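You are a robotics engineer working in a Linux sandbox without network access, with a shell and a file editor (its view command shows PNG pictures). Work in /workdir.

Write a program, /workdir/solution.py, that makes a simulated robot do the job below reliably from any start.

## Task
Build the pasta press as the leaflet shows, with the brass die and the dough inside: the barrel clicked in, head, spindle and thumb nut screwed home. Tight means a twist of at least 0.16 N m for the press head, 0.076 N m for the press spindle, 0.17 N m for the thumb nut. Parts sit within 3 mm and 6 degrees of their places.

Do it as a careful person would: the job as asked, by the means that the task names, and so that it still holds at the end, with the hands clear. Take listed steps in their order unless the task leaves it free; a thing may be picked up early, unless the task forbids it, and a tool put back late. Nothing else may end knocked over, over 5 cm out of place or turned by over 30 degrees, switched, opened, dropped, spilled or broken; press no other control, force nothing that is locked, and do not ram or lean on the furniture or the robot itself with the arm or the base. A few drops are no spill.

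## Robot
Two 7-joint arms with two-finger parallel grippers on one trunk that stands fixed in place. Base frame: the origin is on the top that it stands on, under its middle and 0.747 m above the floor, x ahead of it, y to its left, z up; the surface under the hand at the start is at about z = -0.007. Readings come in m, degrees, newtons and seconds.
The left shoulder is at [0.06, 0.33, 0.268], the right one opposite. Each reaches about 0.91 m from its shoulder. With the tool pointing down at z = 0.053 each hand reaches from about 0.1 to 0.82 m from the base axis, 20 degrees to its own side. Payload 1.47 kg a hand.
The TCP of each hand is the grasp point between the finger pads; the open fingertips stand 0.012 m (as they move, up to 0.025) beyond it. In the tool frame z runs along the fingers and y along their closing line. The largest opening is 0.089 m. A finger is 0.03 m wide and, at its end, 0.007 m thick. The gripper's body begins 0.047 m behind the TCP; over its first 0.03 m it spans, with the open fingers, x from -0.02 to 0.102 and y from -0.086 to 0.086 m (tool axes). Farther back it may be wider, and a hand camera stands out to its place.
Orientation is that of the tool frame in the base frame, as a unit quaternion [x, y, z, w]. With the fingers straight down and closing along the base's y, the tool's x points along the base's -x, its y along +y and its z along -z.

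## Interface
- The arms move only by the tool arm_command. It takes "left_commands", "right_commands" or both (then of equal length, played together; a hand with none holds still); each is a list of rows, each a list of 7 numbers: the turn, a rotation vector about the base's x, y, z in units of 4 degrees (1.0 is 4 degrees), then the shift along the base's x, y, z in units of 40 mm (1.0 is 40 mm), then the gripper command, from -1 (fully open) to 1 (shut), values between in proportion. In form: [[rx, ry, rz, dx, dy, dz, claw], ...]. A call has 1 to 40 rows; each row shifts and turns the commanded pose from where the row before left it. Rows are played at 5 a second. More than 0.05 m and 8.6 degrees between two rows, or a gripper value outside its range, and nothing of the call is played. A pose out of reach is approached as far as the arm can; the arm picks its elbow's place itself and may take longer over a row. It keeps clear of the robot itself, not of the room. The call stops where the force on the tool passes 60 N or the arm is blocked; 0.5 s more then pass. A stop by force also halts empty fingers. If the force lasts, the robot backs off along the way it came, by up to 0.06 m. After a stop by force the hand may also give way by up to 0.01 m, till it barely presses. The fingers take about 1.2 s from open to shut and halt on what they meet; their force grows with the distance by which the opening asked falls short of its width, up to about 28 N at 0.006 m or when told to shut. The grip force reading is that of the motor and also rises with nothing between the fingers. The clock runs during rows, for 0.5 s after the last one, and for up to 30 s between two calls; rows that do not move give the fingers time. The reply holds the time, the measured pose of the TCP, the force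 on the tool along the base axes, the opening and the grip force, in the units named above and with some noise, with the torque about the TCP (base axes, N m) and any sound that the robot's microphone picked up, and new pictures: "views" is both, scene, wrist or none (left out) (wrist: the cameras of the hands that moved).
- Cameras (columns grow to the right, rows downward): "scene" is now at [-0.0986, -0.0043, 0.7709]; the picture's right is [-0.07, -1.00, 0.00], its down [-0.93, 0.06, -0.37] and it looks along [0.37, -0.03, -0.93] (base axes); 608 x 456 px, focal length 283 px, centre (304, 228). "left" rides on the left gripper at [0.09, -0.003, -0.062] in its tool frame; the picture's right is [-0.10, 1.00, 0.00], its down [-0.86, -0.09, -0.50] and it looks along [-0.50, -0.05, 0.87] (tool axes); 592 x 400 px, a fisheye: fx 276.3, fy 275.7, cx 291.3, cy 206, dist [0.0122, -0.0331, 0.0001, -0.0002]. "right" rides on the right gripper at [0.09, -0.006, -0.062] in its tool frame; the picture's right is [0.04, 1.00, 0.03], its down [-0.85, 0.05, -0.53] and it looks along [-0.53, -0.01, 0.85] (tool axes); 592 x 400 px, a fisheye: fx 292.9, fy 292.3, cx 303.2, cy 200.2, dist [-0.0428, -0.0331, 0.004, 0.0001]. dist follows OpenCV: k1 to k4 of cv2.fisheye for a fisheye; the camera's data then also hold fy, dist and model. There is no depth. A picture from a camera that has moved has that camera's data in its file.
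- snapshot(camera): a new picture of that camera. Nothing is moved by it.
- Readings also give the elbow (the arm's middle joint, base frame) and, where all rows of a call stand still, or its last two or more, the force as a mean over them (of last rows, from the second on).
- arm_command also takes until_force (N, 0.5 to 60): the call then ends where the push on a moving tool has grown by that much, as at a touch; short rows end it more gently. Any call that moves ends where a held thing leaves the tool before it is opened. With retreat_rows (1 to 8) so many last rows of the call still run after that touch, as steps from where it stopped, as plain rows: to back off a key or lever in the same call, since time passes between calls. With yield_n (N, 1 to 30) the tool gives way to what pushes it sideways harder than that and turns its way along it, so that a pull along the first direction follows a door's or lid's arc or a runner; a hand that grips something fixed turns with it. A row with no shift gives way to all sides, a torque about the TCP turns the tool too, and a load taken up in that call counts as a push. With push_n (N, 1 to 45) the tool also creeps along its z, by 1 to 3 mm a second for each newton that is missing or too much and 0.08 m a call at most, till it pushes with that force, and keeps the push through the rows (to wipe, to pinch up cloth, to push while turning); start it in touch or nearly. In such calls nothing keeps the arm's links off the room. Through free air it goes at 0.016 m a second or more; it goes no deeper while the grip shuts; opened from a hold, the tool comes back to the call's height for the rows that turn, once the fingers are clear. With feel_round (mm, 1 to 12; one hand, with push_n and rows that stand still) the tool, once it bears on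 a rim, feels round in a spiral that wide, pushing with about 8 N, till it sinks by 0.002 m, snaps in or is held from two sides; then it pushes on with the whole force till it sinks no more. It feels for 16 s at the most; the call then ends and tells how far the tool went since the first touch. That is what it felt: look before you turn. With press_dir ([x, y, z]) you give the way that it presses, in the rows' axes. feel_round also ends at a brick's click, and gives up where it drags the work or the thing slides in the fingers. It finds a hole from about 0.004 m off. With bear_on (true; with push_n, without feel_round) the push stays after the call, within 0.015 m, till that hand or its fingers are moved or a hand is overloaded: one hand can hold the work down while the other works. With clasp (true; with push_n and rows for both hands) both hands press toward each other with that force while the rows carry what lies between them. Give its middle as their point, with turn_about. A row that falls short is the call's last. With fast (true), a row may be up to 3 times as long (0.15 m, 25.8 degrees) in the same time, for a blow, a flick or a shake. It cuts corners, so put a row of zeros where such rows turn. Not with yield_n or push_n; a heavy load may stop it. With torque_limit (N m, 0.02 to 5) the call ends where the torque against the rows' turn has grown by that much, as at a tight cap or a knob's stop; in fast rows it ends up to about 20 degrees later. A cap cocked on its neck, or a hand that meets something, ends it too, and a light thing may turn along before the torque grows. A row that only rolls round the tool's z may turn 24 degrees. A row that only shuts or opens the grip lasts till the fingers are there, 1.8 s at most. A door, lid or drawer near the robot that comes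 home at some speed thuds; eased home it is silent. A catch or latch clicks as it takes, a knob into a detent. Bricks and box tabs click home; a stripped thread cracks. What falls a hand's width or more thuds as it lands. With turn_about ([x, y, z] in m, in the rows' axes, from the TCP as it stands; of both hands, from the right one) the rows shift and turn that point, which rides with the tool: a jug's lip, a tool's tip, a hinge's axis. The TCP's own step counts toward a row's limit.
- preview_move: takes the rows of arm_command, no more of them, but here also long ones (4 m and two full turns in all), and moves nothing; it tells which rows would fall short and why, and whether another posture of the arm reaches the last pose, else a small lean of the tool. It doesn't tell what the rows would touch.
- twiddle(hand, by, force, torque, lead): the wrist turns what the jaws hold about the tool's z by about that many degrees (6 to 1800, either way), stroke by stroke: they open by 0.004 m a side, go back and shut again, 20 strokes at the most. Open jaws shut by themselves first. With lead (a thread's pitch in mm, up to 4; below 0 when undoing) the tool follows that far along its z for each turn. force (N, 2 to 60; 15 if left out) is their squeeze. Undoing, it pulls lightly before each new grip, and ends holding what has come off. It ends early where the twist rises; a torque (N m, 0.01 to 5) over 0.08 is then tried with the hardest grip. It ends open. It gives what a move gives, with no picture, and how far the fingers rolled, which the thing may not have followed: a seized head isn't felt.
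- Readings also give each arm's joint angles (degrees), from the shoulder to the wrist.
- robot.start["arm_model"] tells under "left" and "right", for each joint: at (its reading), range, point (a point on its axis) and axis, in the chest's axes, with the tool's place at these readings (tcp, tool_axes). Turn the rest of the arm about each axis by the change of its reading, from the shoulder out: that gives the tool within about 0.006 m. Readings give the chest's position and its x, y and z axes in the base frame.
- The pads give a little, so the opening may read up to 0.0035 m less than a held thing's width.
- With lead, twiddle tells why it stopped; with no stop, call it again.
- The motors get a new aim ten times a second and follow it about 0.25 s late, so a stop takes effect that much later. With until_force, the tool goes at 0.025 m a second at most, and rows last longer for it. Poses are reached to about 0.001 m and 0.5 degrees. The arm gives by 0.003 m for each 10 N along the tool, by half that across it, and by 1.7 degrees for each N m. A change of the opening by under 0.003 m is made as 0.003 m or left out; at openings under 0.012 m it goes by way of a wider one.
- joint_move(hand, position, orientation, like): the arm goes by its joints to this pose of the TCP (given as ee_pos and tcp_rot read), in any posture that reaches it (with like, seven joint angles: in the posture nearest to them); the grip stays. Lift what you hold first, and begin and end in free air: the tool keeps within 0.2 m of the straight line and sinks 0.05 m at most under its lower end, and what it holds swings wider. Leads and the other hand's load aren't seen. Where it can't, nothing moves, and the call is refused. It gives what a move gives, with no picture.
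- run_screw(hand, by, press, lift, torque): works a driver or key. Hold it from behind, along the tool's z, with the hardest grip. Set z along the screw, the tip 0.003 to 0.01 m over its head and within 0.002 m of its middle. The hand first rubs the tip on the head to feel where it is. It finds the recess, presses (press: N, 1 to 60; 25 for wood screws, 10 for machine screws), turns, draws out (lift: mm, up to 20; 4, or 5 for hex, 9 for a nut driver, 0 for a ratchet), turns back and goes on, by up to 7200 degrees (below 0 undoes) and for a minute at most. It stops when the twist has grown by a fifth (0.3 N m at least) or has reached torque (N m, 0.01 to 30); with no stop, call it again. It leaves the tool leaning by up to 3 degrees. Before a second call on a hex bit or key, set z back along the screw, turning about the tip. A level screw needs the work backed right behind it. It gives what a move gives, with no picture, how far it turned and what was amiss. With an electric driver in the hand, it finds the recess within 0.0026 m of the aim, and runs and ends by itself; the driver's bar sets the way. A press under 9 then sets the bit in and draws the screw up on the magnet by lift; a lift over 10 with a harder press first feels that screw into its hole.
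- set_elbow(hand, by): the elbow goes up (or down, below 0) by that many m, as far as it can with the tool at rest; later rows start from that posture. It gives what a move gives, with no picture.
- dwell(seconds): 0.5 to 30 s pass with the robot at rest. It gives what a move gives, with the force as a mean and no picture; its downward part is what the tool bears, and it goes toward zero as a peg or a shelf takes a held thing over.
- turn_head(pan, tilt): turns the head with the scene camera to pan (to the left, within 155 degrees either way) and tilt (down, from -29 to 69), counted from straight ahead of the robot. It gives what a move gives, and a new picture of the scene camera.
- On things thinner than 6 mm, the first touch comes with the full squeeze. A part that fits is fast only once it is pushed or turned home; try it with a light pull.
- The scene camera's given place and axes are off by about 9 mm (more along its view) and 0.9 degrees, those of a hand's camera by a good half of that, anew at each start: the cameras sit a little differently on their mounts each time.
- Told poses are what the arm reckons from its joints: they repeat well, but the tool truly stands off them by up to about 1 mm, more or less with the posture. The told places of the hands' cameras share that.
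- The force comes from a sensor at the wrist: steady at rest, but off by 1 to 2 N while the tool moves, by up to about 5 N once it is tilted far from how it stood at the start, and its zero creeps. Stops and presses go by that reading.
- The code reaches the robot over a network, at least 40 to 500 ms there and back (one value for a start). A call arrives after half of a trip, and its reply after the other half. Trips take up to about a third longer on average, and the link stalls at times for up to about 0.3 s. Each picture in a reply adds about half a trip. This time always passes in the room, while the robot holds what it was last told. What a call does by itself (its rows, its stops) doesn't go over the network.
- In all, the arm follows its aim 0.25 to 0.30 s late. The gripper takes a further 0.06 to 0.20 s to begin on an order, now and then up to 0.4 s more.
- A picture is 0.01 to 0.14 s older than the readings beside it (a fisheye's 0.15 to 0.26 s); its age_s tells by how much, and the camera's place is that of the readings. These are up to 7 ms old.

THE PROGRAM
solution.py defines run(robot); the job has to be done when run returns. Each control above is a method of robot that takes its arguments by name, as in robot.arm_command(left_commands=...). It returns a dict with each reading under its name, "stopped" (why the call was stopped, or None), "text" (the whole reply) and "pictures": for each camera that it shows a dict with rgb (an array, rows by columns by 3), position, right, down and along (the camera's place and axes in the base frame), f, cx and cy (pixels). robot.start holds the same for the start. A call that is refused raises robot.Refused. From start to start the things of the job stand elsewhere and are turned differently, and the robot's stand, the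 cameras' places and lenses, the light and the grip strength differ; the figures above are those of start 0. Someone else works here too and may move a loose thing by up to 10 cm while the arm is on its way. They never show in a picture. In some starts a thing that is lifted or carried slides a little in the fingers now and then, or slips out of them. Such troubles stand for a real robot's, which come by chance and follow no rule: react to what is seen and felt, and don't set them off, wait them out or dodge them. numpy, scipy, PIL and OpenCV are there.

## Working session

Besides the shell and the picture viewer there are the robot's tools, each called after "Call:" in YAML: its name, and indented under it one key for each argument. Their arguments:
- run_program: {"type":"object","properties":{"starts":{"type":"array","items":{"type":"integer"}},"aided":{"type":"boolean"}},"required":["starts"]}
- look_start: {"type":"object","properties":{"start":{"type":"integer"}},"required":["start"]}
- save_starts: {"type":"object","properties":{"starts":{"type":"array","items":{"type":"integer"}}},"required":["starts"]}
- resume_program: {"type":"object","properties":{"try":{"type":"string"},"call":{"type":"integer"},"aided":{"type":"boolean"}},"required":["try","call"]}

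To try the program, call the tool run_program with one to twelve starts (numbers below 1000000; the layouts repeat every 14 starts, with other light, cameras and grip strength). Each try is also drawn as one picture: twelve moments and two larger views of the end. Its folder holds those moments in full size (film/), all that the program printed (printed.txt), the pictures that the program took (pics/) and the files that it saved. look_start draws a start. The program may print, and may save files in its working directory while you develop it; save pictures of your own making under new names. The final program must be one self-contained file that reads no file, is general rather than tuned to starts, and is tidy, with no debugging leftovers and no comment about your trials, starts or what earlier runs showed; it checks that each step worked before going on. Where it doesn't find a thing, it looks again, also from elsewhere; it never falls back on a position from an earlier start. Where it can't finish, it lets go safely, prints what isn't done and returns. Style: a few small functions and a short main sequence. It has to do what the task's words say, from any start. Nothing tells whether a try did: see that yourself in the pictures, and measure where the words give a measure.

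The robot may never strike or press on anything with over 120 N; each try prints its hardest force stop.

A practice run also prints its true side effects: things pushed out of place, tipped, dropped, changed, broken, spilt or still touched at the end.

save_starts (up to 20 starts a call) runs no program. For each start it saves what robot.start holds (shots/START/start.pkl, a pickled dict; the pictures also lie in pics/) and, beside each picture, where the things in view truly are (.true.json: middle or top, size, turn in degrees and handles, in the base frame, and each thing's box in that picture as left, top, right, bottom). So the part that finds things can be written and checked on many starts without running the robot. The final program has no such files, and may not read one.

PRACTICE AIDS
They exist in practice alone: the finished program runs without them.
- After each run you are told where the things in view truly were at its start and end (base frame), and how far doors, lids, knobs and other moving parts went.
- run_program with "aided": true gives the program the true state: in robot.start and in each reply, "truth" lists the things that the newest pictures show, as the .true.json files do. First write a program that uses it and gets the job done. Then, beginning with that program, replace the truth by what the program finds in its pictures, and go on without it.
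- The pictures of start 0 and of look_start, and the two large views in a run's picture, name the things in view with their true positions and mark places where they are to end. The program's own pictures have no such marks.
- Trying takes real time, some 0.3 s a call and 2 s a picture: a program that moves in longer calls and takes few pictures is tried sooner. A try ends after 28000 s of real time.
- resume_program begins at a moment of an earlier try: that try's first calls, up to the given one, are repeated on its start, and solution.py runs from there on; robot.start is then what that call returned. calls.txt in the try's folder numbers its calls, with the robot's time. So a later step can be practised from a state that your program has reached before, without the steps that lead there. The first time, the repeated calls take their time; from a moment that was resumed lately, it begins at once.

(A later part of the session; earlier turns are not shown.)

Call:
run_program:
  starts: [112,127,100,101,102,145,104,105,120,107,109,111]
  aided: true

```text
start 112: the program crashed; ended at 519 s after 249 calls; force stops 0; side effects: none; picture: runs/028_start112/film.png
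truly, at the start (base frame, m): brass die middle [0.109, 0.192, 0.002], turned -119.0 degrees; pasta dough middle [0.329, 0.203, 0.011], turned -66.0 degrees; press piston middle [0.27, 0.114, 0.004], turned -62.0 degrees; press crank middle [0.053, -0.2, 0.017], turned -90.0 degrees; press barrel middle [0.322, 0.007, 0.039], turned -89.0 degrees; press head middle [0.159, -0.15, 0.008], turned -77.0 degrees; press spindle middle [0.285, -0.176, 0.052], turned -122.0 degrees; thumb nut middle [0.188, -0.299, 0.001], turned -53.0 degrees; pasta press leaflet middle [0.5, -0.026, 0.125], turned -97.0 degrees; spindle block middle [0.285, -0.176, 0.01], turned -122.0 degrees; dowel middle [0.295, 0.411, 0.016], turned 178.0 degrees
truly, at the end (base frame, m): pasta dough middle [0.329, 0.203, 0.011], turned -66.0 degrees; press piston middle [0.27, 0.114, 0.004], turned -62.0 degrees; press crank middle [0.053, -0.2, 0.017], turned -90.0 degrees; press barrel middle [0.205, -0.031, 0.126], turned -89.0 degrees; press head middle [0.159, -0.15, 0.008], turned -77.0 degrees; press spindle middle [0.285, -0.176, 0.052], turned -122.0 degrees; thumb nut middle [0.188, -0.299, 0.001], turned -53.0 degrees; mill paddle middle [0.265, -0.468, 0.041], turned -62.0 degrees; spindle block middle [0.285, -0.176, 0.01], turned -122.0 degrees; pasta press leaflet middle [0.5, -0.026, 0.125], turned -97.0 degrees; dowel middle [0.295, 0.411, 0.016], turned 178.0 degrees; dowel middle [0.248, 0.413, 0.016], turned 178.0 degrees; dowel middle [0.199, 0.414, 0.016], turned -2.0 degrees; dowel rest middle [0.223, 0.413, 0.004], turned -92.0 degrees; steel die middle [0.1, 0.102, 0.002], turned -72.0 degrees; dowel middle [0.154, 0.415, 0.016], turned 178.0 degrees
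dough it is not where it was
dough it is not where it was
dough it is not where it was
Traceback (most recent call last):
  File "solution.py", line 838, in run
    try: fn(Spy(robot))
         ~~^^^^^^^^^^^^
  File "solution.py", line 799, in run
    install(bench, kind, fasten)
    ~~~~~~~^^^^^^^^^^^^^^^^^^^^^
  File "solution.py", line 855, in g
    try: r = fn(*a, **k)
             ~~^^^^^^^^^
  File "solution.py", line 786, in install
    raise Trouble('not fetched')
<run_path>.Trouble: not fetched

During handling of the above exception, another exception occurred:

Traceback (most recent call last):
  File "solution.py", line 842, in run
    pickle.dump(LOG, open('log.pkl', 'wb'))
    ~~~~~~~~~~~^^^^^^^^^^^^^^^^^^^^^^^^^^^^
_pickle.PicklingError: Can't pickle <class '<run_path>.Kind'>: import of module '<run_path>' failed

start 127: the program crashed; ended at 187 s after 74 calls; force stops 0; side effects: the hand isn't clear of pp barrel; picture: runs/028_start127/film.png
truly, at the start (base frame, m): brass die middle [0.426, 0.126, -0.001], turned 68.0 degrees; pasta dough middle [0.296, 0.342, 0.008], turned 45.0 degrees; press piston middle [0.431, 0.247, 0.001], turned 20.0 degrees; press crank middle [0.71, 0.399, 0.013], turned 25.0 degrees; press barrel middle [0.404, 0.327, 0.032], turned 70.0 degrees; press head middle [0.638, 0.262, 0.005], turned 68.0 degrees; press spindle middle [0.6, 0.458, 0.044], turned 17.0 degrees; thumb nut middle [0.511, 0.496, -0.001], turned 38.0 degrees; pasta press leaflet middle [0.379, 0.604, 0.121], turned 42.0 degrees
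truly, at the end (base frame, m): brass die middle [0.426, 0.126, -0.001], turned 68.0 degrees; pasta dough middle [0.296, 0.342, 0.008], turned 45.0 degrees; press piston middle [0.431, 0.247, 0.001], turned 20.0 degrees; press crank middle [0.71, 0.399, 0.013], turned 25.0 degrees; press barrel middle [0.501, 0.35, 0.111], turned 43.0 degrees; press head middle [0.638, 0.262, 0.005], turned 68.0 degrees; press spindle middle [0.6, 0.458, 0.044], turned 17.0 degrees; thumb nut middle [0.511, 0.496, -0.001], turned 38.0 degrees; spindle block middle [0.6, 0.458, 0.007], turned 17.0 degrees; steel die middle [0.48, 0.18, -0.001], turned 63.0 degrees; pasta press leaflet middle [0.379, 0.604, 0.121], turned 42.0 degrees; rack head middle [0.226, -0.149, 0.003], turned 133.0 degrees
Traceback (most recent call last):
  File "solution.py", line 838, in run
    try: fn(Spy(robot))
         ~~^^^^^^^^^^^^
  File "solution.py", line 799, in run
    install(bench, kind, fasten)
    ~~~~~~~^^^^^^^^^^^^^^^^^^^^^
  File "solution.py", line 855, in g
    try: r = fn(*a, **k)
             ~~^^^^^^^^^
  File "solution.py", line 788, in install
    fasten(bench, arm, kind)
    ~~~~~~^^^^^^^^^^^^^^^^^^
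  File "solution.py", line 727, in click
    let_go(arm)
    ~~~~~~^^^^^
  File "solution.py", line 710, in let_go
    arm.move(raised(arm.pose, 45), 15)
    ~~~~~~~~^^^^^^^^^^^^^^^^^^^^^^^^^^
  File "solution.py", line 433, in move
    raise Trouble(f'the {self.side} arm fell short')
<run_path>.Trouble: the left arm fell short

During handling of the above exception, another exception occurred:

Traceback (most recent call last):
  File "solution.py", line 842, in run
    pickle.dump(LOG, open('log.pkl', 'wb'))
    ~~~~~~~~~~~^^^^^^^^^^^^^^^^^^^^^^^^^^^^
_pickle.PicklingError: Can't pickle <class '<run_path>.Kind'>: import of module '<run_path>' failed

start 100: the program crashed; ended at 297 s after 122 calls; force stops 0; side effects: the hand isn't clear of pp barrel; picture: runs/028_start100/film.png
truly, at the start (base frame, m): brass die middle [0.084, 0.201, 0.0], turned -66.0 degrees; pasta dough middle [0.272, 0.149, 0.01], turned -81.0 degrees; press piston middle [0.2, 0.201, 0.002], turned -96.0 degrees; press crank middle [0.057, -0.145, 0.016], turned -97.0 degrees; press barrel middle [0.24, 0.072, 0.037], turned -75.0 degrees; press head middle [0.14, -0.166, 0.007], turned -97.0 degrees; press spindle middle [0.271, -0.179, 0.05], turned -83.0 degrees; thumb nut middle [0.13, -0.268, 0.0], turned -107.0 degrees; dowel middle [0.299, 0.414, 0.013], turned -4.0 degrees; dowel middle [0.255, 0.417, 0.013], turned -4.0 degrees; pasta press leaflet middle [0.486, -0.022, 0.12], turned -101.0 degrees; dowel middle [0.21, 0.42, 0.013], turned -4.0 degrees; dowel rest middle [0.233, 0.418, 0.002], turned -94.0 degrees; dowel middle [0.165, 0.422, 0.013], turned -4.0 degrees; spindle block middle [0.271, -0.179, 0.009], turned -83.0 degrees; drying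 rack leaflet middle [0.536, 0.694, 0.12], turned -94.0 degrees
truly, at the end (base frame, m): brass die middle [0.084, 0.201, 0.0], turned -66.0 degrees; pasta dough middle [0.272, 0.149, 0.01], turned -81.0 degrees; press piston middle [0.2, 0.201, 0.002], turned -96.0 degrees; press crank middle [0.057, -0.145, 0.016], turned -97.0 degrees; press barrel middle [0.199, -0.026, 0.125], turned 87.0 degrees; press head middle [0.14, -0.166, 0.007], turned -97.0 degrees; press spindle middle [0.271, -0.179, 0.05], turned -83.0 degrees; thumb nut middle [0.13, -0.268, 0.0], turned -107.0 degrees; spindle block middle [0.271, -0.179, 0.009], turned -83.0 degrees; steel die middle [0.098, 0.111, 0.0], turned -74.0 degrees; pasta press leaflet middle [0.486, -0.022, 0.12], turned -101.0 degrees; mill paddle middle [0.241, -0.464, 0.04], turned -64.0 degrees; sieve disk middle [0.101, -0.47, 0.004], turned -94.0 degrees
Traceback (most recent call last):
  File "solution.py", line 838, in run
    try: fn(Spy(robot))
         ~~^^^^^^^^^^^^
  File "solution.py", line 799, in run
    install(bench, kind, fasten)
    ~~~~~~~^^^^^^^^^^^^^^^^^^^^^
  File "solution.py", line 855, in g
    try: r = fn(*a, **k)
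             ~~^^^^^^^^^
  File "solution.py", line 788, in install
    fasten(bench, arm, kind)
    ~~~~~~^^^^^^^^^^^^^^^^^^
  File "solution.py", line 727, in click
    let_go(arm)
    ~~~~~~^^^^^
  File "solution.py", line 710, in let_go
    arm.move(raised(arm.pose, 45), 15)
    ~~~~~~~~^^^^^^^^^^^^^^^^^^^^^^^^^^
  File "solution.py", line 433, in move
    raise Trouble(f'the {self.side} arm fell short')
<run_path>.Trouble: the left arm fell short

During handling of the above exception, another exception occurred:

Traceback (most recent call last):
  File "solution.py", line 842, in run
    pickle.dump(LOG, open('log.pkl', 'wb'))
    ~~~~~~~~~~~^^^^^^^^^^^^^^^^^^^^^^^^^^^^
_pickle.PicklingError: Can't pickle <class '<run_path>.Kind'>: import of module '<run_path>' failed

start 101: the program crashed; ended at 582 s after 259 calls; force stops 0; side effects: none; picture: runs/028_start101/film.png
truly, at the start (base frame, m): brass die middle [0.112, 0.221, 0.008], turned -66.0 degrees; pasta dough middle [0.348, 0.178, 0.017], turned -124.0 degrees; press piston middle [0.188, 0.217, 0.01], turned -115.0 degrees; press crank middle [0.049, -0.202, 0.022], turned -73.0 degrees; press barrel middle [0.213, 0.089, 0.042], turned -38.0 degrees; press head middle [0.144, -0.17, 0.014], turned -82.0 degrees; press spindle middle [0.253, -0.141, 0.055], turned -105.0 degrees; thumb nut middle [0.225, -0.271, 0.007], turned -66.0 degrees; pasta press leaflet middle [0.431, -0.152, 0.125], turned -88.0 degrees; dowel middle [0.29, 0.421, 0.023], turned 177.0 degrees; dowel middle [0.242, 0.424, 0.023], turned 177.0 degrees; mill paddle middle [0.233, -0.457, 0.045], turned -63.0 degrees; dowel rest middle [0.216, 0.425, 0.011], turned -93.0 degrees; dowel middle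 [0.193, 0.426, 0.023], turned 177.0 degrees; drying rack leaflet middle [0.515, 0.704, 0.125], turned -93.0 degrees; spindle block middle [0.253, -0.141, 0.016], turned -105.0 degrees
truly, at the end (base frame, m): brass die middle [0.112, 0.221, 0.008], turned -66.0 degrees; pasta dough middle [0.348, 0.178, 0.017], turned -124.0 degrees; press piston middle [0.188, 0.217, 0.01], turned -115.0 degrees; press crank middle [0.049, -0.202, 0.022], turned -73.0 degrees; press barrel middle [0.324, -0.124, 0.022], turned 148.0 degrees; press head middle [0.144, -0.17, 0.014], turned -82.0 degrees; press spindle middle [0.253, -0.141, 0.055], turned -105.0 degrees; thumb nut middle [0.225, -0.271, 0.007], turned -66.0 degrees; spindle block middle [0.253, -0.141, 0.016], turned -105.0 degrees; pasta press leaflet middle [0.485, -0.161, 0.125], turned -101.0 degrees; mill paddle middle [0.233, -0.457, 0.045], turned -63.0 degrees; sieve disk middle [0.092, -0.465, 0.012], turned -93.0 degrees
barrel it slipped out of the fingers
barrel it was not found
barrel it was not found
Traceback (most recent call last):
  File "solution.py", line 838, in run
    try: fn(Spy(robot))
         ~~^^^^^^^^^^^^
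  File "solution.py", line 799, in run
    install(bench, kind, fasten)
    ~~~~~~~^^^^^^^^^^^^^^^^^^^^^
  File "solution.py", line 855, in g
    try: r = fn(*a, **k)
             ~~^^^^^^^^^
  File "solution.py", line 786, in install
    raise Trouble('not fetched')
<run_path>.Trouble: not fetched

During handling of the above exception, another exception occurred:

Traceback (most recent call last):
  File "solution.py", line 842, in run
    pickle.dump(LOG, open('log.pkl', 'wb'))
    ~~~~~~~~~~~^^^^^^^^^^^^^^^^^^^^^^^^^^^^
_pickle.PicklingError: Can't pickle <class '<run_path>.Kind'>: import of module '<run_path>' failed

start 102: the program crashed; ended at 296 s after 126 calls; force stops 0; side effects: the hand isn't clear of pp barrel; picture: runs/028_start102/film.png
truly, at the start (base frame, m): brass die middle [0.231, 0.067, -0.002], turned -105.0 degrees; pasta dough middle [0.312, 0.098, 0.006], turned -121.0 degrees; press piston middle [0.187, 0.231, -0.001], turned -68.0 degrees; press crank middle [0.075, -0.216, 0.011], turned -62.0 degrees; press barrel middle [0.118, 0.014, 0.03], turned -71.0 degrees; press head middle [0.17, -0.175, 0.003], turned -120.0 degrees; press spindle middle [0.263, -0.205, 0.041], turned -119.0 degrees; thumb nut middle [0.078, -0.135, -0.003], turned -117.0 degrees; pasta press leaflet middle [0.445, -0.149, 0.126], turned -97.0 degrees; dowel middle [0.3, 0.411, 0.011], turned -4.0 degrees; spindle block middle [0.263, -0.205, 0.005], turned -119.0 degrees; dowel middle [0.256, 0.414, 0.011], turned -4.0 degrees; dowel middle [0.212, 0.417, 0.011], turned -4.0 degrees; dowel rest middle [0.235, 0.415, 0.0], turned -94.0 degrees; dowel middle [0.168, 0.42, 0.011], turned -4.0 degrees
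truly, at the end (base frame, m): brass die middle [0.231, 0.067, -0.002], turned -105.0 degrees; pasta dough middle [0.312, 0.098, 0.006], turned -121.0 degrees; press piston middle [0.187, 0.231, -0.001], turned -68.0 degrees; press crank middle [0.075, -0.216, 0.011], turned -62.0 degrees; press barrel middle [0.202, -0.029, 0.107], turned -93.0 degrees; press head middle [0.17, -0.175, 0.003], turned -120.0 degrees; press spindle middle [0.263, -0.205, 0.041], turned -119.0 degrees; thumb nut middle [0.078, -0.135, -0.003], turned -117.0 degrees; steel die middle [0.1, 0.108, -0.002], turned -74.0 degrees; spindle block middle [0.263, -0.205, 0.005], turned -119.0 degrees; pasta press leaflet middle [0.445, -0.149, 0.126], turned -97.0 degrees; mill paddle middle [0.243, -0.467, 0.037], turned -64.0 degrees; sieve disk middle [0.102, -0.473, 0.002], turned -94.0 degrees
Traceback (most recent call last):
  File "solution.py", line 838, in run
    try: fn(Spy(robot))
         ~~^^^^^^^^^^^^
  File "solution.py", line 799, in run
    install(bench, kind, fasten)
    ~~~~~~~^^^^^^^^^^^^^^^^^^^^^
  File "solution.py", line 855, in g
    try: r = fn(*a, **k)
             ~~^^^^^^^^^
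  File "solution.py", line 788, in install
    fasten(bench, arm, kind)
    ~~~~~~^^^^^^^^^^^^^^^^^^
  File "solution.py", line 727, in click
    let_go(arm)
    ~~~~~~^^^^^
  File "solution.py", line 710, in let_go
    arm.move(raised(arm.pose, 45), 15)
    ~~~~~~~~^^^^^^^^^^^^^^^^^^^^^^^^^^
  File "solution.py", line 433, in move
    raise Trouble(f'the {self.side} arm fell short')
<run_path>.Trouble: the left arm fell short

During handling of the above exception, another exception occurred:

Traceback (most recent call last):
  File "solution.py", line 842, in run
    pickle.dump(LOG, open('log.pkl', 'wb'))
    ~~~~~~~~~~~^^^^^^^^^^^^^^^^^^^^^^^^^^^^
_pickle.PicklingError: Can't pickle <class '<run_path>.Kind'>: import of module '<run_path>' failed

start 145: the program crashed; ended at 185 s after 76 calls; force stops 0; side effects: the hand isn't clear of pp barrel; picture: runs/028_start145/film.png
truly, at the start (base frame, m): brass die middle [0.465, 0.124, -0.001], turned 56.0 degrees; pasta dough middle [0.229, 0.347, 0.008], turned 25.0 degrees; press piston middle [0.334, 0.263, 0.001], turned 33.0 degrees; press crank middle [0.624, 0.312, 0.014], turned 82.0 degrees; press barrel middle [0.369, 0.428, 0.035], turned 64.0 degrees; press head middle [0.593, 0.473, 0.005], turned 47.0 degrees; press spindle middle [0.556, 0.563, 0.048], turned 40.0 degrees; thumb nut middle [0.64, 0.589, -0.002], turned 52.0 degrees; pasta press leaflet middle [0.294, 0.642, 0.127], turned 47.0 degrees; spindle block middle [0.556, 0.563, 0.007], turned 40.0 degrees; steel die middle [0.486, 0.223, -0.001], turned 68.0 degrees
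truly, at the end (base frame, m): brass die middle [0.465, 0.124, -0.001], turned 56.0 degrees; pasta dough middle [0.229, 0.347, 0.008], turned 25.0 degrees; press piston middle [0.334, 0.263, 0.001], turned 33.0 degrees; press crank middle [0.624, 0.312, 0.014], turned 82.0 degrees; press barrel middle [0.492, 0.392, 0.121], turned 48.0 degrees; press head middle [0.593, 0.473, 0.005], turned 47.0 degrees; press spindle middle [0.556, 0.563, 0.048], turned 40.0 degrees; thumb nut middle [0.64, 0.589, -0.002], turned 52.0 degrees; steel die middle [0.486, 0.223, -0.001], turned 68.0 degrees; spindle block middle [0.556, 0.563, 0.007], turned 40.0 degrees; pasta press leaflet middle [0.294, 0.642, 0.127], turned 47.0 degrees; rack head middle [0.263, -0.128, 0.003], turned 138.0 degrees
Traceback (most recent call last):
  File "solution.py", line 838, in run
    try: fn(Spy(robot))
         ~~^^^^^^^^^^^^
  File "solution.py", line 799, in run
    install(bench, kind, fasten)
    ~~~~~~~^^^^^^^^^^^^^^^^^^^^^
  File "solution.py", line 855, in g
    try: r = fn(*a, **k)
             ~~^^^^^^^^^
  File "solution.py", line 788, in install
    fasten(bench, arm, kind)
    ~~~~~~^^^^^^^^^^^^^^^^^^
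  File "solution.py", line 732, in click
    let_go(arm)
    ~~~~~~^^^^^
  File "solution.py", line 710, in let_go
    arm.move(raised(arm.pose, 45), 15)
    ~~~~~~~~^^^^^^^^^^^^^^^^^^^^^^^^^^
  File "solution.py", line 433, in move
    raise Trouble(f'the {self.side} arm fell short')
<run_path>.Trouble: the left arm fell short

During handling of the above exception, another exception occurred:

Traceback (most recent call last):
  File "solution.py", line 842, in run
    pickle.dump(LOG, open('log.pkl', 'wb'))
    ~~~~~~~~~~~^^^^^^^^^^^^^^^^^^^^^^^^^^^^
_pickle.PicklingError: Can't pickle <class '<run_path>.Kind'>: import of module '<run_path>' failed

start 104: the program crashed; ended at 69 s after 32 calls; force stops 0; side effects: none; picture: runs/028_start104/film.png
truly, at the start (base frame, m): brass die middle [0.037, -0.125, -0.001], turned -64.0 degrees; pasta dough middle [0.227, -0.145, 0.008], turned -83.0 degrees; press piston middle [0.124, -0.107, 0.001], turned -115.0 degrees; press crank middle [0.105, -0.57, 0.014], turned -64.0 degrees; press barrel middle [0.169, -0.229, 0.035], turned -57.0 degrees; press head middle [0.164, -0.456, 0.005], turned -107.0 degrees; press spindle middle [0.258, -0.459, 0.048], turned -103.0 degrees; thumb nut middle [0.283, -0.559, -0.002], turned -79.0 degrees; sieve disk middle [0.178, -0.81, 0.002], turned -84.0 degrees; pasta press leaflet middle [0.466, -0.331, 0.12], turned -94.0 degrees; mill paddle middle [0.316, -0.78, 0.037], turned -54.0 degrees; cross bar middle [0.082, -0.982, 0.0], turned 6.0 degrees; dowel middle [0.222, 0.095, 0.013], turned 6.0 degrees; dowel middle [0.174, 0.09, 0.013], turned 6.0 degrees; blue crock middle [0.279, -0.99, 0.038], turned -84.0 degrees
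truly, at the end (base frame, m): brass die middle [0.037, -0.125, -0.001], turned -64.0 degrees; pasta dough middle [0.227, -0.145, 0.008], turned -83.0 degrees; press piston middle [0.124, -0.107, 0.001], turned -115.0 degrees; press crank middle [0.105, -0.57, 0.014], turned -64.0 degrees; press barrel middle [0.169, -0.229, 0.035], turned -57.0 degrees; press head middle [0.164, -0.456, 0.005], turned -107.0 degrees; press spindle middle [0.258, -0.459, 0.048], turned -103.0 degrees; thumb nut middle [0.283, -0.559, -0.002], turned -79.0 degrees; drying rack leaflet middle [0.4, 0.413, 0.12], turned -84.0 degrees; spindle block middle [0.258, -0.459, 0.007], turned -103.0 degrees; pasta press leaflet middle [0.466, -0.331, 0.12], turned -94.0 degrees; steel die middle [0.073, -0.239, -0.001], turned -64.0 degrees; dowel middle [0.222, 0.095, 0.013], turned 6.0 degrees; rack knob middle [0.07, 0.234, 0.01], turned -84.0 degrees; dowel middle [0.174, 0.09, 0.013], turned 6.0 degrees
Traceback (most recent call last):
  File "solution.py", line 838, in run
    try: fn(Spy(robot))
         ~~^^^^^^^^^^^^
  File "solution.py", line 797, in run
    bench = Bench(robot)
  File "solution.py", line 515, in __init__
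    views = [self.calibrate(arm) for arm in self.arms]
             ~~~~~~~~~~~~~~^^^^^
  File "solution.py", line 855, in g
    try: r = fn(*a, **k)
             ~~^^^^^^^^^
  File "solution.py", line 561, in calibrate
    _, goal = self.approach((arm, stance(spot[:3, 3], arm.outward(spot))) for spot in spots)
              ~~~~~~~~~~~~~^^^^^^^^^^^^^^^^^^^^^^^^^^^^^^^^^^^^^^^^^^^^^^^^^^^^^^^^^^^^^^^^^
  File "solution.py", line 529, in approach
    raise Trouble('no hand gets there')
<run_path>.Trouble: no hand gets there

start 105: the program crashed; ended at 307 s after 123 calls; force stops 0; side effects: the hand isn't clear of pp barrel; picture: runs/028_start105/film.png
truly, at the start (base frame, m): brass die middle [0.064, 0.191, 0.006], turned -107.0 degrees; pasta dough middle [0.304, 0.184, 0.015], turned -104.0 degrees; press piston middle [0.182, 0.203, 0.008], turned -74.0 degrees; press crank middle [0.012, -0.116, 0.021], turned -76.0 degrees; press barrel middle [0.224, 0.068, 0.042], turned -79.0 degrees; press head middle [0.152, -0.168, 0.012], turned -85.0 degrees; press spindle middle [0.291, -0.196, 0.055], turned -84.0 degrees; thumb nut middle [0.212, -0.234, 0.005], turned -94.0 degrees; pasta press leaflet middle [0.481, 0.017, 0.126], turned -92.0 degrees; spindle block middle [0.291, -0.196, 0.014], turned -84.0 degrees; dowel middle [0.274, 0.423, 0.019], turned -179.0 degrees; dowel middle [0.23, 0.422, 0.019], turned -179.0 degrees; dowel middle [0.183, 0.421, 0.019], turned 1.0 degrees; dowel rest middle [0.206, 0.422, 0.008], turned -89.0 degrees; dowel middle [0.14, 0.421, 0.019], turned -179.0 degrees
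truly, at the end (base frame, m): brass die middle [0.064, 0.191, 0.006], turned -107.0 degrees; pasta dough middle [0.304, 0.184, 0.015], turned -104.0 degrees; press piston middle [0.182, 0.203, 0.008], turned -74.0 degrees; press crank middle [0.012, -0.116, 0.021], turned -76.0 degrees; press barrel middle [0.206, -0.023, 0.129], turned 89.0 degrees; press head middle [0.152, -0.168, 0.012], turned -85.0 degrees; press spindle middle [0.291, -0.196, 0.055], turned -84.0 degrees; thumb nut middle [0.212, -0.234, 0.005], turned -94.0 degrees; steel die middle [0.095, 0.105, 0.006], turned -69.0 degrees; spindle block middle [0.291, -0.196, 0.014], turned -84.0 degrees; pasta press leaflet middle [0.481, 0.017, 0.126], turned -92.0 degrees; mill paddle middle [0.282, -0.457, 0.046], turned -59.0 degrees; sieve disk middle [0.142, -0.474, 0.009], turned -89.0 degrees
Traceback (most recent call last):
  File "solution.py", line 838, in run
    try: fn(Spy(robot))
         ~~^^^^^^^^^^^^
  File "solution.py", line 799, in run
    install(bench, kind, fasten)
    ~~~~~~~^^^^^^^^^^^^^^^^^^^^^
  File "solution.py", line 855, in g
    try: r = fn(*a, **k)
             ~~^^^^^^^^^
  File "solution.py", line 788, in install
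    fasten(bench, arm, kind)
    ~~~~~~^^^^^^^^^^^^^^^^^^
  File "solution.py", line 727, in click
    let_go(arm)
    ~~~~~~^^^^^
  File "solution.py", line 710, in let_go
    arm.move(raised(arm.pose, 45), 15)
    ~~~~~~~~^^^^^^^^^^^^^^^^^^^^^^^^^^
  File "solution.py", line 433, in move
    raise Trouble(f'the {self.side} arm fell short')
<run_path>.Trouble: the left arm fell short

During handling of the above exception, another exception occurred:

Traceback (most recent call last):
  File "solution.py", line 842, in run
    pickle.dump(LOG, open('log.pkl', 'wb'))
    ~~~~~~~~~~~^^^^^^^^^^^^^^^^^^^^^^^^^^^^
_pickle.PicklingError: Can't pickle <class '<run_path>.Kind'>: import of module '<run_path>' failed

start 120: the program crashed; ended at 285 s after 125 calls; force stops 0; side effects: the hand isn't clear of pp barrel; picture: runs/028_start120/film.png
truly, at the start (base frame, m): brass die middle [0.032, 0.186, 0.003], turned -112.0 degrees; pasta dough middle [0.378, 0.098, 0.012], turned -89.0 degrees; press piston middle [0.1, 0.208, 0.005], turned -108.0 degrees; press crank middle [0.06, -0.117, 0.018], turned -70.0 degrees; press barrel middle [0.206, 0.084, 0.039], turned -74.0 degrees; press head middle [0.141, -0.179, 0.009], turned -108.0 degrees; press spindle middle [0.318, -0.166, 0.052], turned -109.0 degrees; thumb nut middle [0.229, -0.271, 0.002], turned -110.0 degrees; pasta press leaflet middle [0.513, 0.024, 0.127], turned -97.0 degrees; dowel middle [0.316, 0.392, 0.016], turned 173.0 degrees; dowel middle [0.271, 0.397, 0.016], turned 173.0 degrees; spindle block middle [0.318, -0.166, 0.011], turned -109.0 degrees; dowel middle [0.226, 0.402, 0.016], turned 173.0 degrees; dowel rest middle [0.247, 0.4, 0.005], turned -97.0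 degrees; dowel middle [0.181, 0.407, 0.016], turned 173.0 degrees; steel die middle [0.097, 0.1, 0.003], turned -77.0 degrees
truly, at the end (base frame, m): brass die middle [0.032, 0.186, 0.003], turned -112.0 degrees; pasta dough middle [0.378, 0.098, 0.012], turned -89.0 degrees; press piston middle [0.1, 0.208, 0.005], turned -108.0 degrees; press crank middle [0.06, -0.117, 0.018], turned -70.0 degrees; press barrel middle [0.191, -0.041, 0.126], turned -94.0 degrees; press head middle [0.141, -0.179, 0.009], turned -108.0 degrees; press spindle middle [0.318, -0.166, 0.052], turned -109.0 degrees; thumb nut middle [0.229, -0.271, 0.002], turned -110.0 degrees; spindle block middle [0.318, -0.166, 0.011], turned -109.0 degrees; steel die middle [0.097, 0.1, 0.003], turned -77.0 degrees; pasta press leaflet middle [0.513, 0.024, 0.127], turned -97.0 degrees; mill paddle middle [0.212, -0.482, 0.042], turned -67.0 degrees
Traceback (most recent call last):
  File "solution.py", line 838, in run
    try: fn(Spy(robot))
         ~~^^^^^^^^^^^^
  File "solution.py", line 799, in run
    install(bench, kind, fasten)
    ~~~~~~~^^^^^^^^^^^^^^^^^^^^^
  File "solution.py", line 855, in g
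    try: r = fn(*a, **k)
             ~~^^^^^^^^^
  File "solution.py", line 788, in install
    fasten(bench, arm, kind)
    ~~~~~~^^^^^^^^^^^^^^^^^^
  File "solution.py", line 727, in click
    let_go(arm)
    ~~~~~~^^^^^
  File "solution.py", line 710, in let_go
    arm.move(raised(arm.pose, 45), 15)
    ~~~~~~~~^^^^^^^^^^^^^^^^^^^^^^^^^^
  File "solution.py", line 433, in move
    raise Trouble(f'the {self.side} arm fell short')
<run_path>.Trouble: the left arm fell short

During handling of the above exception, another exception occurred:

Traceback (most recent call last):
  File "solution.py", line 842, in run
    pickle.dump(LOG, open('log.pkl', 'wb'))
    ~~~~~~~~~~~^^^^^^^^^^^^^^^^^^^^^^^^^^^^
_pickle.PicklingError: Can't pickle <class '<run_path>.Kind'>: import of module '<run_path>' failed

start 107: the program crashed; ended at 273 s after 125 calls; force stops 0; side effects: the hand isn't clear of pp barrel; picture: runs/028_start107/film.png
truly, at the start (base frame, m): brass die middle [0.06, 0.193, 0.005], turned -76.0 degrees; pasta dough middle [0.227, 0.108, 0.014], turned -94.0 degrees; press piston middle [0.167, 0.13, 0.007], turned -127.0 degrees; press crank middle [0.117, -0.186, 0.02], turned -92.0 degrees; press barrel middle [0.101, 0.028, 0.04], turned -78.0 degrees; press head middle [0.092, -0.071, 0.011], turned -77.0 degrees; press spindle middle [0.256, -0.161, 0.053], turned -64.0 degrees; thumb nut middle [0.171, -0.273, 0.004], turned -81.0 degrees; pasta press leaflet middle [0.454, -0.008, 0.139], turned -86.0 degrees; spindle block middle [0.256, -0.161, 0.013], turned -64.0 degrees; dowel middle [0.281, 0.433, 0.018], turned 180.0 degrees; dowel middle [0.236, 0.433, 0.018], turned 180.0 degrees; dowel middle [0.192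, 0.433, 0.018], turned 180.0 degrees; dowel rest middle [0.213, 0.433, 0.007], turned -90.0 degrees; dowel middle [0.147, 0.433, 0.018], turned 180.0 degrees
truly, at the end (base frame, m): brass die middle [0.06, 0.193, 0.005], turned -76.0 degrees; pasta dough middle [0.227, 0.108, 0.014], turned -94.0 degrees; press piston middle [0.167, 0.13, 0.007], turned -127.0 degrees; press crank middle [0.117, -0.186, 0.02], turned -92.0 degrees; press barrel middle [0.206, -0.012, 0.125], turned -90.0 degrees; press head middle [0.092, -0.071, 0.011], turned -77.0 degrees; press spindle middle [0.256, -0.161, 0.053], turned -64.0 degrees; thumb nut middle [0.171, -0.273, 0.004], turned -81.0 degrees; spindle block middle [0.256, -0.161, 0.013], turned -64.0 degrees; steel die middle [0.097, 0.119, 0.005], turned -70.0 degrees; pasta press leaflet middle [0.454, -0.008, 0.139], turned -86.0 degrees; mill paddle middle [0.276, -0.447, 0.043], turned -60.0 degrees; sieve disk middle [0.135, -0.462, 0.007], turned -90.0 degrees
Traceback (most recent call last):
  File "solution.py", line 838, in run
    try: fn(Spy(robot))
         ~~^^^^^^^^^^^^
  File "solution.py", line 799, in run
    install(bench, kind, fasten)
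    ~~~~~~~^^^^^^^^^^^^^^^^^^^^^
  File "solution.py", line 855, in g
    try: r = fn(*a, **k)
             ~~^^^^^^^^^
  File "solution.py", line 788, in install
    fasten(bench, arm, kind)
    ~~~~~~^^^^^^^^^^^^^^^^^^
  File "solution.py", line 732, in click
    let_go(arm)
    ~~~~~~^^^^^
  File "solution.py", line 710, in let_go
    arm.move(raised(arm.pose, 45), 15)
    ~~~~~~~~^^^^^^^^^^^^^^^^^^^^^^^^^^
  File "solution.py", line 433, in move
    raise Trouble(f'the {self.side} arm fell short')
<run_path>.Trouble: the left arm fell short

During handling of the above exception, another exception occurred:

Traceback (most recent call last):
  File "solution.py", line 842, in run
    pickle.dump(LOG, open('log.pkl', 'wb'))
    ~~~~~~~~~~~^^^^^^^^^^^^^^^^^^^^^^^^^^^^
_pickle.PicklingError: Can't pickle <class '<run_path>.Kind'>: import of module '<run_path>' failed

start 109: the program crashed; ended at 292 s after 122 calls; force stops 0; side effects: the hand isn't clear of pp barrel; picture: runs/028_start109/film.png
truly, at the start (base frame, m): brass die middle [0.023, 0.209, 0.003], turned -121.0 degrees; pasta dough middle [0.206, 0.1, 0.012], turned -114.0 degrees; press piston middle [0.256, 0.238, 0.005], turned -71.0 degrees; press crank middle [0.071, -0.135, 0.018], turned -88.0 degrees; press barrel middle [0.322, 0.034, 0.038], turned -24.0 degrees; press head middle [0.135, -0.008, 0.009], turned -85.0 degrees; press spindle middle [0.185, -0.147, 0.05], turned -62.0 degrees; thumb nut middle [0.326, -0.18, 0.003], turned -111.0 degrees; pasta press leaflet middle [0.476, 0.08, 0.125], turned -88.0 degrees; dowel middle [0.259, 0.445, 0.017], turned -177.0 degrees; dowel middle [0.213, 0.442, 0.017], turned -177.0 degrees; dowel middle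 [0.165, 0.44, 0.017], turned 3.0 degrees; dowel rest middle [0.189, 0.441, 0.006], turned -87.0 degrees
truly, at the end (base frame, m): brass die middle [0.023, 0.209, 0.003], turned -121.0 degrees; pasta dough middle [0.206, 0.1, 0.012], turned -114.0 degrees; press piston middle [0.256, 0.238, 0.005], turned -71.0 degrees; press crank middle [0.071, -0.135, 0.018], turned -88.0 degrees; press barrel middle [0.207, -0.004, 0.12], turned -87.0 degrees; press head middle [0.135, -0.008, 0.009], turned -85.0 degrees; press spindle middle [0.185, -0.147, 0.05], turned -62.0 degrees; thumb nut middle [0.326, -0.18, 0.003], turned -111.0 degrees; spindle block middle [0.185, -0.147, 0.011], turned -62.0 degrees; steel die middle [0.091, 0.12, 0.003], turned -67.0 degrees; pasta press leaflet middle [0.476, 0.08, 0.125], turned -88.0 degrees; mill paddle middle [0.3, -0.435, 0.044], turned -57.0 degrees; sieve disk middle [0.161, -0.457, 0.006], turned -87.0 degrees
Traceback (most recent call last):
  File "solution.py", line 838, in run
    try: fn(Spy(robot))
         ~~^^^^^^^^^^^^
  File "solution.py", line 799, in run
    install(bench, kind, fasten)
    ~~~~~~~^^^^^^^^^^^^^^^^^^^^^
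  File "solution.py", line 855, in g
    try: r = fn(*a, **k)
             ~~^^^^^^^^^
  File "solution.py", line 788, in install
    fasten(bench, arm, kind)
    ~~~~~~^^^^^^^^^^^^^^^^^^
  File "solution.py", line 732, in click
    let_go(arm)
    ~~~~~~^^^^^
  File "solution.py", line 710, in let_go
    arm.move(raised(arm.pose, 45), 15)
    ~~~~~~~~^^^^^^^^^^^^^^^^^^^^^^^^^^
  File "solution.py", line 433, in move
    raise Trouble(f'the {self.side} arm fell short')
<run_path>.Trouble: the left arm fell short

During handling of the above exception, another exception occurred:

Traceback (most recent call last):
  File "solution.py", line 842, in run
    pickle.dump(LOG, open('log.pkl', 'wb'))
    ~~~~~~~~~~~^^^^^^^^^^^^^^^^^^^^^^^^^^^^
_pickle.PicklingError: Can't pickle <class '<run_path>.Kind'>: import of module '<run_path>' failed

start 111: the program crashed; ended at 89 s after 40 calls; force stops 0; side effects: none; picture: runs/028_start111/film.png
truly, at the start (base frame, m): brass die middle [0.177, -0.073, -0.001], turned -77.0 degrees; pasta dough middle [0.258, -0.152, 0.008], turned -80.0 degrees; press piston middle [0.091, -0.159, 0.001], turned -66.0 degrees; press crank middle [0.054, -0.484, 0.014], turned -89.0 degrees; press barrel middle [0.227, -0.243, 0.034], turned -55.0 degrees; press head middle [0.187, -0.507, 0.005], turned -62.0 degrees; press spindle middle [0.285, -0.456, 0.047], turned -107.0 degrees; thumb nut middle [0.156, -0.607, -0.001], turned -75.0 degrees; sieve disk middle [0.182, -0.81, 0.002], turned -84.0 degrees; dowel middle [0.225, 0.094, 0.012], turned 6.0 degrees; mill paddle middle [0.319, -0.781, 0.04], turned -54.0 degrees; cross bar middle [0.084, -0.981, 0.0], turned 6.0 degrees; dowel middle [0.182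, 0.09, 0.012], turned 6.0 degrees; pasta press leaflet middle [0.485, -0.391, 0.135], turned -73.0 degrees
truly, at the end (base frame, m): brass die middle [0.177, -0.073, -0.001], turned -77.0 degrees; pasta dough middle [0.258, -0.152, 0.008], turned -80.0 degrees; press piston middle [0.091, -0.159, 0.001], turned -66.0 degrees; press crank middle [0.054, -0.484, 0.014], turned -89.0 degrees; press barrel middle [0.227, -0.243, 0.034], turned -55.0 degrees; press head middle [0.187, -0.507, 0.005], turned -62.0 degrees; press spindle middle [0.285, -0.456, 0.047], turned -107.0 degrees; thumb nut middle [0.156, -0.607, -0.001], turned -75.0 degrees; drying rack leaflet middle [0.413, 0.411, 0.135], turned -84.0 degrees; spindle block middle [0.285, -0.456, 0.007], turned -107.0 degrees; pasta press leaflet middle [0.485, -0.391, 0.135], turned -73.0 degrees; steel die middle [0.081, -0.238, -0.001], turned -64.0 degrees; dowel middle [0.225, 0.094, 0.012], turned 6.0 degrees; rack knob middle [0.081, 0.235, 0.008], turned -84.0 degrees; dowel middle [0.182, 0.09, 0.012], turned 6.0 degrees
Traceback (most recent call last):
  File "solution.py", line 838, in run
    try: fn(Spy(robot))
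         ~~^^^^^^^^^^^^
  File "solution.py", line 797, in run
    bench = Bench(robot)
  File "solution.py", line 515, in __init__
    views = [self.calibrate(arm) for arm in self.arms]
             ~~~~~~~~~~~~~~^^^^^
  File "solution.py", line 855, in g
    try: r = fn(*a, **k)
             ~~^^^^^^^^^
  File "solution.py", line 561, in calibrate
    _, goal = self.approach((arm, stance(spot[:3, 3], arm.outward(spot))) for spot in spots)
              ~~~~~~~~~~~~~^^^^^^^^^^^^^^^^^^^^^^^^^^^^^^^^^^^^^^^^^^^^^^^^^^^^^^^^^^^^^^^^^
  File "solution.py", line 529, in approach
    raise Trouble('no hand gets there')
<run_path>.Trouble: no hand gets there
```

```bash
cd /workdir && cut -c1-230 runs/028_start127/dbg.txt | grep -v '^  File\|^    \|^Trace' | head -80; tail -n 22 runs/028_start104/dbg.txt | grep -v '^  File\|^    \|^Trace'| cut -c1-260
```

```text
1 use/travel/swing r t18 (340.0 -329.7 319.7 h0.2 t0.4) F 0.2 -0.3 -0.2 w88.8 0.0 q 0 -38 0 131 0 87 0 
2 approach/travel/swing l t24 (498.8 359.0 320.1 h-131.0 t-0.3) F 0.5 -0.1 0.2 w88.8 0.1 q -5 -7 1 105 0 81 -134 
4 calibrate/tour/move l t25 (498.8 358.9 320.1 h-131.5 t-0.4) F 0.3 0.11 0.11 w88.8 0.1 q -5 -7 1 106 0 81 -135 
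5 tour/look/rest l t27 (498.8 358.9 320.1 h-131.5 t-0.4) F 0.33 0.12 0.1 w88.8 0.1 q -5 -7 1 106 0 81 -135 L1
6 approach/travel/swing l t30 (498.9 358.5 319.4 h-41.2 t0.3) F 0.3 0.1 0.2 w88.8 0.1 q -9 -7 5 105 0 81 -45 
8 calibrate/tour/move l t31 (498.6 359.4 320.7 h-41.3 t-0.3) F 0.19 0.15 0.13 w88.8 0.0 q -3 -7 0 106 0 81 -45 
9 tour/look/rest l t32 (498.6 359.4 320.7 h-41.3 t-0.3) F 0.22 0.19 0.12 w88.8 0.0 q -3 -7 0 106 0 81 -45 L2
10 approach/travel/swing l t35 (498.6 358.9 320.5 h48.7 t-0.1) F 0.4 0.5 0.6 w88.8 0.0 q -8 -7 4 106 0 81 44 
12 calibrate/tour/move l t36 (499.6 359.2 319.6 h48.7 t-0.1) F 0.21 -0.01 0.02 w88.8 0.1 q -8 -7 4 106 0 81 44 
13 tour/look/rest l t38 (499.6 359.2 319.6 h48.7 t-0.1) F 0.13 -0.03 0.03 w88.8 0.0 q -8 -7 4 106 0 81 44 L3
14 approach/travel/swing l t40 (498.6 358.7 319.7 h138.6 t-0.1) F 0.3 0.2 0.0 w88.8 0.1 q -7 -7 3 106 0 81 134 
16 calibrate/tour/move l t42 (499.5 359.8 319.8 h138.6 t-0.1) F 0.27 0.02 0.31 w88.8 0.1 q -7 -7 3 106 0 81 134 
17 tour/look/rest l t43 (499.6 359.9 319.9 h138.6 t0.3) F 0.36 0.12 0.32 w88.8 0.1 q -7 -7 3 106 0 81 134 L4
18 approach/travel/swing l t52 (500.6 350.3 319.7 h152.3 t-0.2) F 0.5 0.3 0.2 w88.8 0.2 q -7 -7 4 105 0 81 149 
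20 calibrate/tour/move l t54 (501.2 349.2 185.7 h152.8 t0.4) F 0.7 -0.02 -0.07 w88.8 0.2 q -7 -4 4 124 0 59 149 
21 tour/look/rest l t56 (501.2 349.2 185.8 h152.8 t0.4) F 0.65 0.19 0.19 w88.8 0.0 q -7 -4 4 124 0 59 149 L5
22 travel/rise/move l t58 (501.4 349.3 319.7 h152.8 t0.4) F -0.07 0.01 0.55 w88.8 0.0 q -7 -7 4 105 0 81 149 
23 approach/travel/swing l t60 (501.0 349.8 320.3 h92.5 t-25.0) F 0.6 -0.1 0.0 w88.8 0.1 q 0 -4 11 105 -23 85 106 
25 calibrate/tour/move l t62 (500.6 350.1 184.6 h92.6 t-25.1) F 0.51 0.09 -0.06 w88.8 0.1 q 0 0 11 122 -26 66 115 
26 tour/look/rest l t63 (500.7 350.0 184.6 h92.6 t-25.1) F 0.35 0.13 0.16 w88.8 0.1 q 0 0 11 122 -26 66 115 L6
27 travel/rise/move l t65 (501.1 349.8 320.2 h92.6 t-25.1) F 0.0 0.21 0.47 w88.8 0.1 q 0 -4 11 105 -23 85 106 
28 approach/travel/swing l t68 (500.9 350.2 320.0 h2.7 t15.1) F 0.6 -0.2 -0.1 w88.8 0.0 q -7 7 5 86 0 100 0 
30 calibrate/tour/move l t70 (500.8 349.8 185.0 h2.3 t14.9) F 0.63 -0.4 -0.43 w88.8 0.2 q -7 8 5 107 0 78 0 
31 tour/look/rest l t72 (500.9 349.8 185.1 h2.3 t14.9) F 0.35 -0.36 -0.07 w88.8 0.0 q -7 8 5 107 0 78 0 L7
32 travel/rise/move l t74 (501.0 349.4 320.2 h2.3 t14.8) F 0.28 -0.47 0.48 w88.8 0.1 q -7 7 5 87 0 100 0 
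33 approach/travel/swing l t77 (500.7 349.6 320.0 h-87.4 t-24.8) F 0.2 -0.4 0.3 w88.8 0.0 q -15 -4 -1 105 24 86 -107 like -7 -4 -9 105 23 85 -106 
35 calibrate/tour/move l t79 (501.1 350.5 184.7 h-87.3 t-25.2) F 0.27 -0.08 -0.18 w88.8 0.0 q -14 0 -1 122 27 66 -115 
36 tour/look/rest l t80 (501.1 350.5 184.9 h-87.3 t-25.2) F 0.15 -0.11 0.17 w88.8 0.0 q -14 0 -1 122 27 66 -115 L8
37 travel/rise/move l t82 (500.7 350.1 320.1 h-87.3 t-25.2) F -0.1 -0.61 0.47 w88.8 0.1 q -14 -4 -2 105 24 86 -107 
38 approach/travel/swing l t84 (500.3 349.7 320.2 h-147.7 t0.0) F 0.0 -0.4 0.0 w88.8 0.0 q -6 -7 4 105 0 81 -150 
40 calibrate/tour/move l t86 (501.6 349.9 185.3 h-147.5 t-0.0) F 0.43 0.03 -0.26 w88.8 0.0 q -6 -4 3 124 0 59 -150 
41 tour/look/rest l t88 (501.6 349.9 185.4 h-147.5 t-0.0) F 0.21 0.08 0.15 w88.8 0.1 q -6 -4 3 124 0 59 -150 L9
42 calibrate/grip/rest l t91 (501.6 349.9 185.3 h-147.1 t-0.0) F 0.09 -0.06 0.26 w0.0 21.4 q -6 -4 3 124 0 59 -150 
43 travel/rise/move l t93 (501.1 349.8 319.6 h-147.1 t-0.0) F -0.15 -0.04 0.19 w0.0 21.4 q -5 -7 3 105 0 81 -150 
44 approach/travel/swing l t97 (474.3 350.8 319.7 h3.1 t0.0) F 0.3 0.3 0.0 w0.0 21.7 q -5 -12 2 110 0 81 0 
46 __init__/calibrate/move l t100 (474.2 350.7 119.8 h2.5 t0.3) F 0.63 -0.05 -0.21 w0.0 21.6 q -5 -3 2 135 0 48 0 
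47 __init__/calibrate/move l t103 (474.5 350.7 109.3 h2.4 t-0.3) F -0.3 -0.1 0.7 w0.0 21.8 q -5 -2 2 136 0 45 0  stopped in row 13 (left hand): the force on the tool changed by as much as was asked; the commanded pose now lies on 
48 calibrate/rise/move l t105 (474.3 350.7 319.6 h2.5 t-0.3) F -0.11 -0.15 0.19 w0.0 21.7 q -4 -12 1 111 0 81 0 
CAL left (500.7 349.6 -9.4 h132.6 t0.0) S 0.952
SPOT piston 430 246; brass die 424 126; thumb nut 511 495; dough 295 342; barrel 403 327; head 639 261; crank 742 414; spindle 599 457; steel die 479 180;
STEP barrel call 48
49 approach/travel/swing l t137 (403.1 327.4 319.9 h52.6 t-0.3) F 0.3 -0.3 0.1 w0.0 21.4 q -28 -29 22 122 10 84 42 
51 fetch/grip/rest l t139 (403.4 327.2 319.9 h52.5 t-0.3) F 0.47 -0.19 0.1 w54.8 0.0 q -28 -28 22 122 10 84 42 
52 install/fetch/move l t142 (402.9 327.0 129.7 h52.4 t-0.5) F 0.5 0.12 -0.22 w54.8 0.3 q -27 -21 27 148 11 51 43 
53 sight/look/rest l t143 (403.0 327.1 129.9 h52.5 t-0.5) F 0.24 0.2 0.06 w54.8 0.0 q -27 -21 27 148 11 51 43 L10
   sight barrel (403.4 327.2 -9.4 h-110.7 t0.0) TRUE 404 327 z-9..72 yaw 70 tilt 0
54 install/fetch/move l t144 (404.0 326.8 130.1 h49.5 t0.3) F 0.31 -0.18 0.07 w54.8 0.1 q -26 -20 26 148 12 50 40 
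55 install/fetch/move l t148 (402.6 327.4 81.2 h49.0 t0.3) F 0.08 -0.21 0.1 w54.8 0.0 q -27 -14 28 152 10 40 41 
56 sight/look/rest l t149 (402.7 327.4 81.3 h49.0 t0.3) F 0.0 -0.22 0.19 w54.8 0.0 q -27 -14 28 152 10 40 41 L11
   sight barrel (403.4 327.4 -9.4 h-110.7 t0.0) TRUE 404 327 z-9..72 yaw 70 tilt 0
57 install/fetch/move l t150 (402.9 327.3 81.3 h49.5 t-0.6) F 0.3 -0.21 0.23 w54.8 0.2 q -26 -14 28 152 10 40 41 
58 install/fetch/move l t153 (403.5 327.6 46.7 h49.5 t0.3) F 0.1 -0.3 -0.01 w54.8 0.1 q -28 -7 29 153 6 33 45 
59 sight/look/rest l t154 (403.6 327.7 46.9 h49.5 t0.3) F 0.06 -0.29 0.04 w54.8 0.0 q -28 -7 29 153 6 33 45 L12
   sight barrel (403.4 327.1 -9.4 h-111.1 t0.0) TRUE 404 327 z-9..72 yaw 70 tilt 0
60 fetch/grip/rest l t156 (403.6 327.7 46.9 h49.1 t0.3) F 0.02 -0.27 0.24 w41.2 27.8 q -28 -7 29 153 6 33 44 
61 fetch/look/rest l t157 (403.6 327.7 46.9 h49.1 t0.3) F 0.06 -0.33 0.26 w41.2 27.7 q -28 -7 29 153 6 33 44 L13
62 install/fetch/move l t159 (403.5 327.8 81.8 h49.1 t0.3) F 0.15 -0.4 -2.67 w41.2 28.2 q -26 -13 28 152 9 40 42 
63 fetch/rise/move l t162 (404.1 327.8 320.5 h49.2 t0.3) F 0.0 -0.33 -2.13 w41.2 27.8 q -27 -28 21 122 9 84 39 
64 regard/look/rest l t163 (404.1 327.8 320.4 h49.1 t0.3) F 0.32 -0.26 -2.46 w41.2 27.8 q -27 -28 21 122 9 84 39 L14
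   held barrel (403.6 327.6 264.3 h-111.5 t-0.0) TRUE 404 327 z265..346 yaw 70 tilt 0
65 approach/travel/swing l t165 (501.7 349.6 319.8 h23.0 t0.4) F 0.2 -0.1 -2.4 w41.2 27.7 q -2 -6 0 105 0 81 20 
67 install/enter/move l t167 (500.8 349.0 185.8 h23.7 t-0.2) F 0.55 -0.29 -3.13 w41.2 27.8 q -2 -4 0 124 0 59 21 
68 regard/look/rest l t168 (500.8 349.0 185.9 h23.5 t-0.2) F 0.26 -0.21 -2.63 w41.2 27.6 q -2 -4 0 124 0 59 21 L15
   held barrel (500.6 348.9 129.8 h-137.1 t0.4) TRUE 500 349 z130..212 yaw 44 tilt 0
69 install/enter/move l t170 (501.2 350.7 169.7 h23.0 t-0.5) F 0.29 -0.39 -2.62 w41.2 27.8 q -2 -3 0 126 0 56 20 
70 install/enter/move l t176 (501.1 350.1 126.2 h23.0 t0.5) F 0.3 -0.3 -2.1 w41.2 27.2 q -2 0 0 129 0 50 20  stopped in row 24 (left hand): the force on the tool changed by as much as was asked; the commanded pose now lies on the 
71 regard/look/rest l t177 (501.2 350.2 126.2 h23.0 t0.5) F 0.36 -0.45 -2.47 w41.2 27.9 q -2 0 0 129 0 50 20 L16
   held barrel (500.4 350.3 70.1 h-137.6 t-0.3) TRUE 501 350 z71..152 yaw 44 tilt 0
72 install/click/move l t182 (502.1 349.9 125.7 h23.0 t0.3) F -14.1 -1.73 30.38 w41.2 27.7 q -2 0 0 129 0 49 20 
73 let_go/grip/rest l t185 (501.7 349.9 126.1 h23.0 t0.5) F 0.37 -0.2 -0.26 w54.8 0.1 q -2 0 0 129 0 50 20 
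74 click/let_go/move l t187 (501.2 350.1 154.0 h23.0 t0.5) F -0.08 -0.27 0.3 w54.8 0.1 q -2 -1 0 127 0 54 20 
   TROUBLE in install the left arm fell short TRUE 501 350 z71..152 yaw 44 tilt 0
<run_path>.Trouble: the left arm fell short

real 366 cpu 70
32 calibrate/grip/rest r t69 (195.9 -355.3 319.9 h-160.5 t-0.2) F 0.07 -0.13 0.03 w0.0 22.4 q -13 -67 1 142 1 104 147 
   TROUBLE in calibrate no hand gets there []
<run_path>.Trouble: no hand gets there

real 147 cpu 25
```

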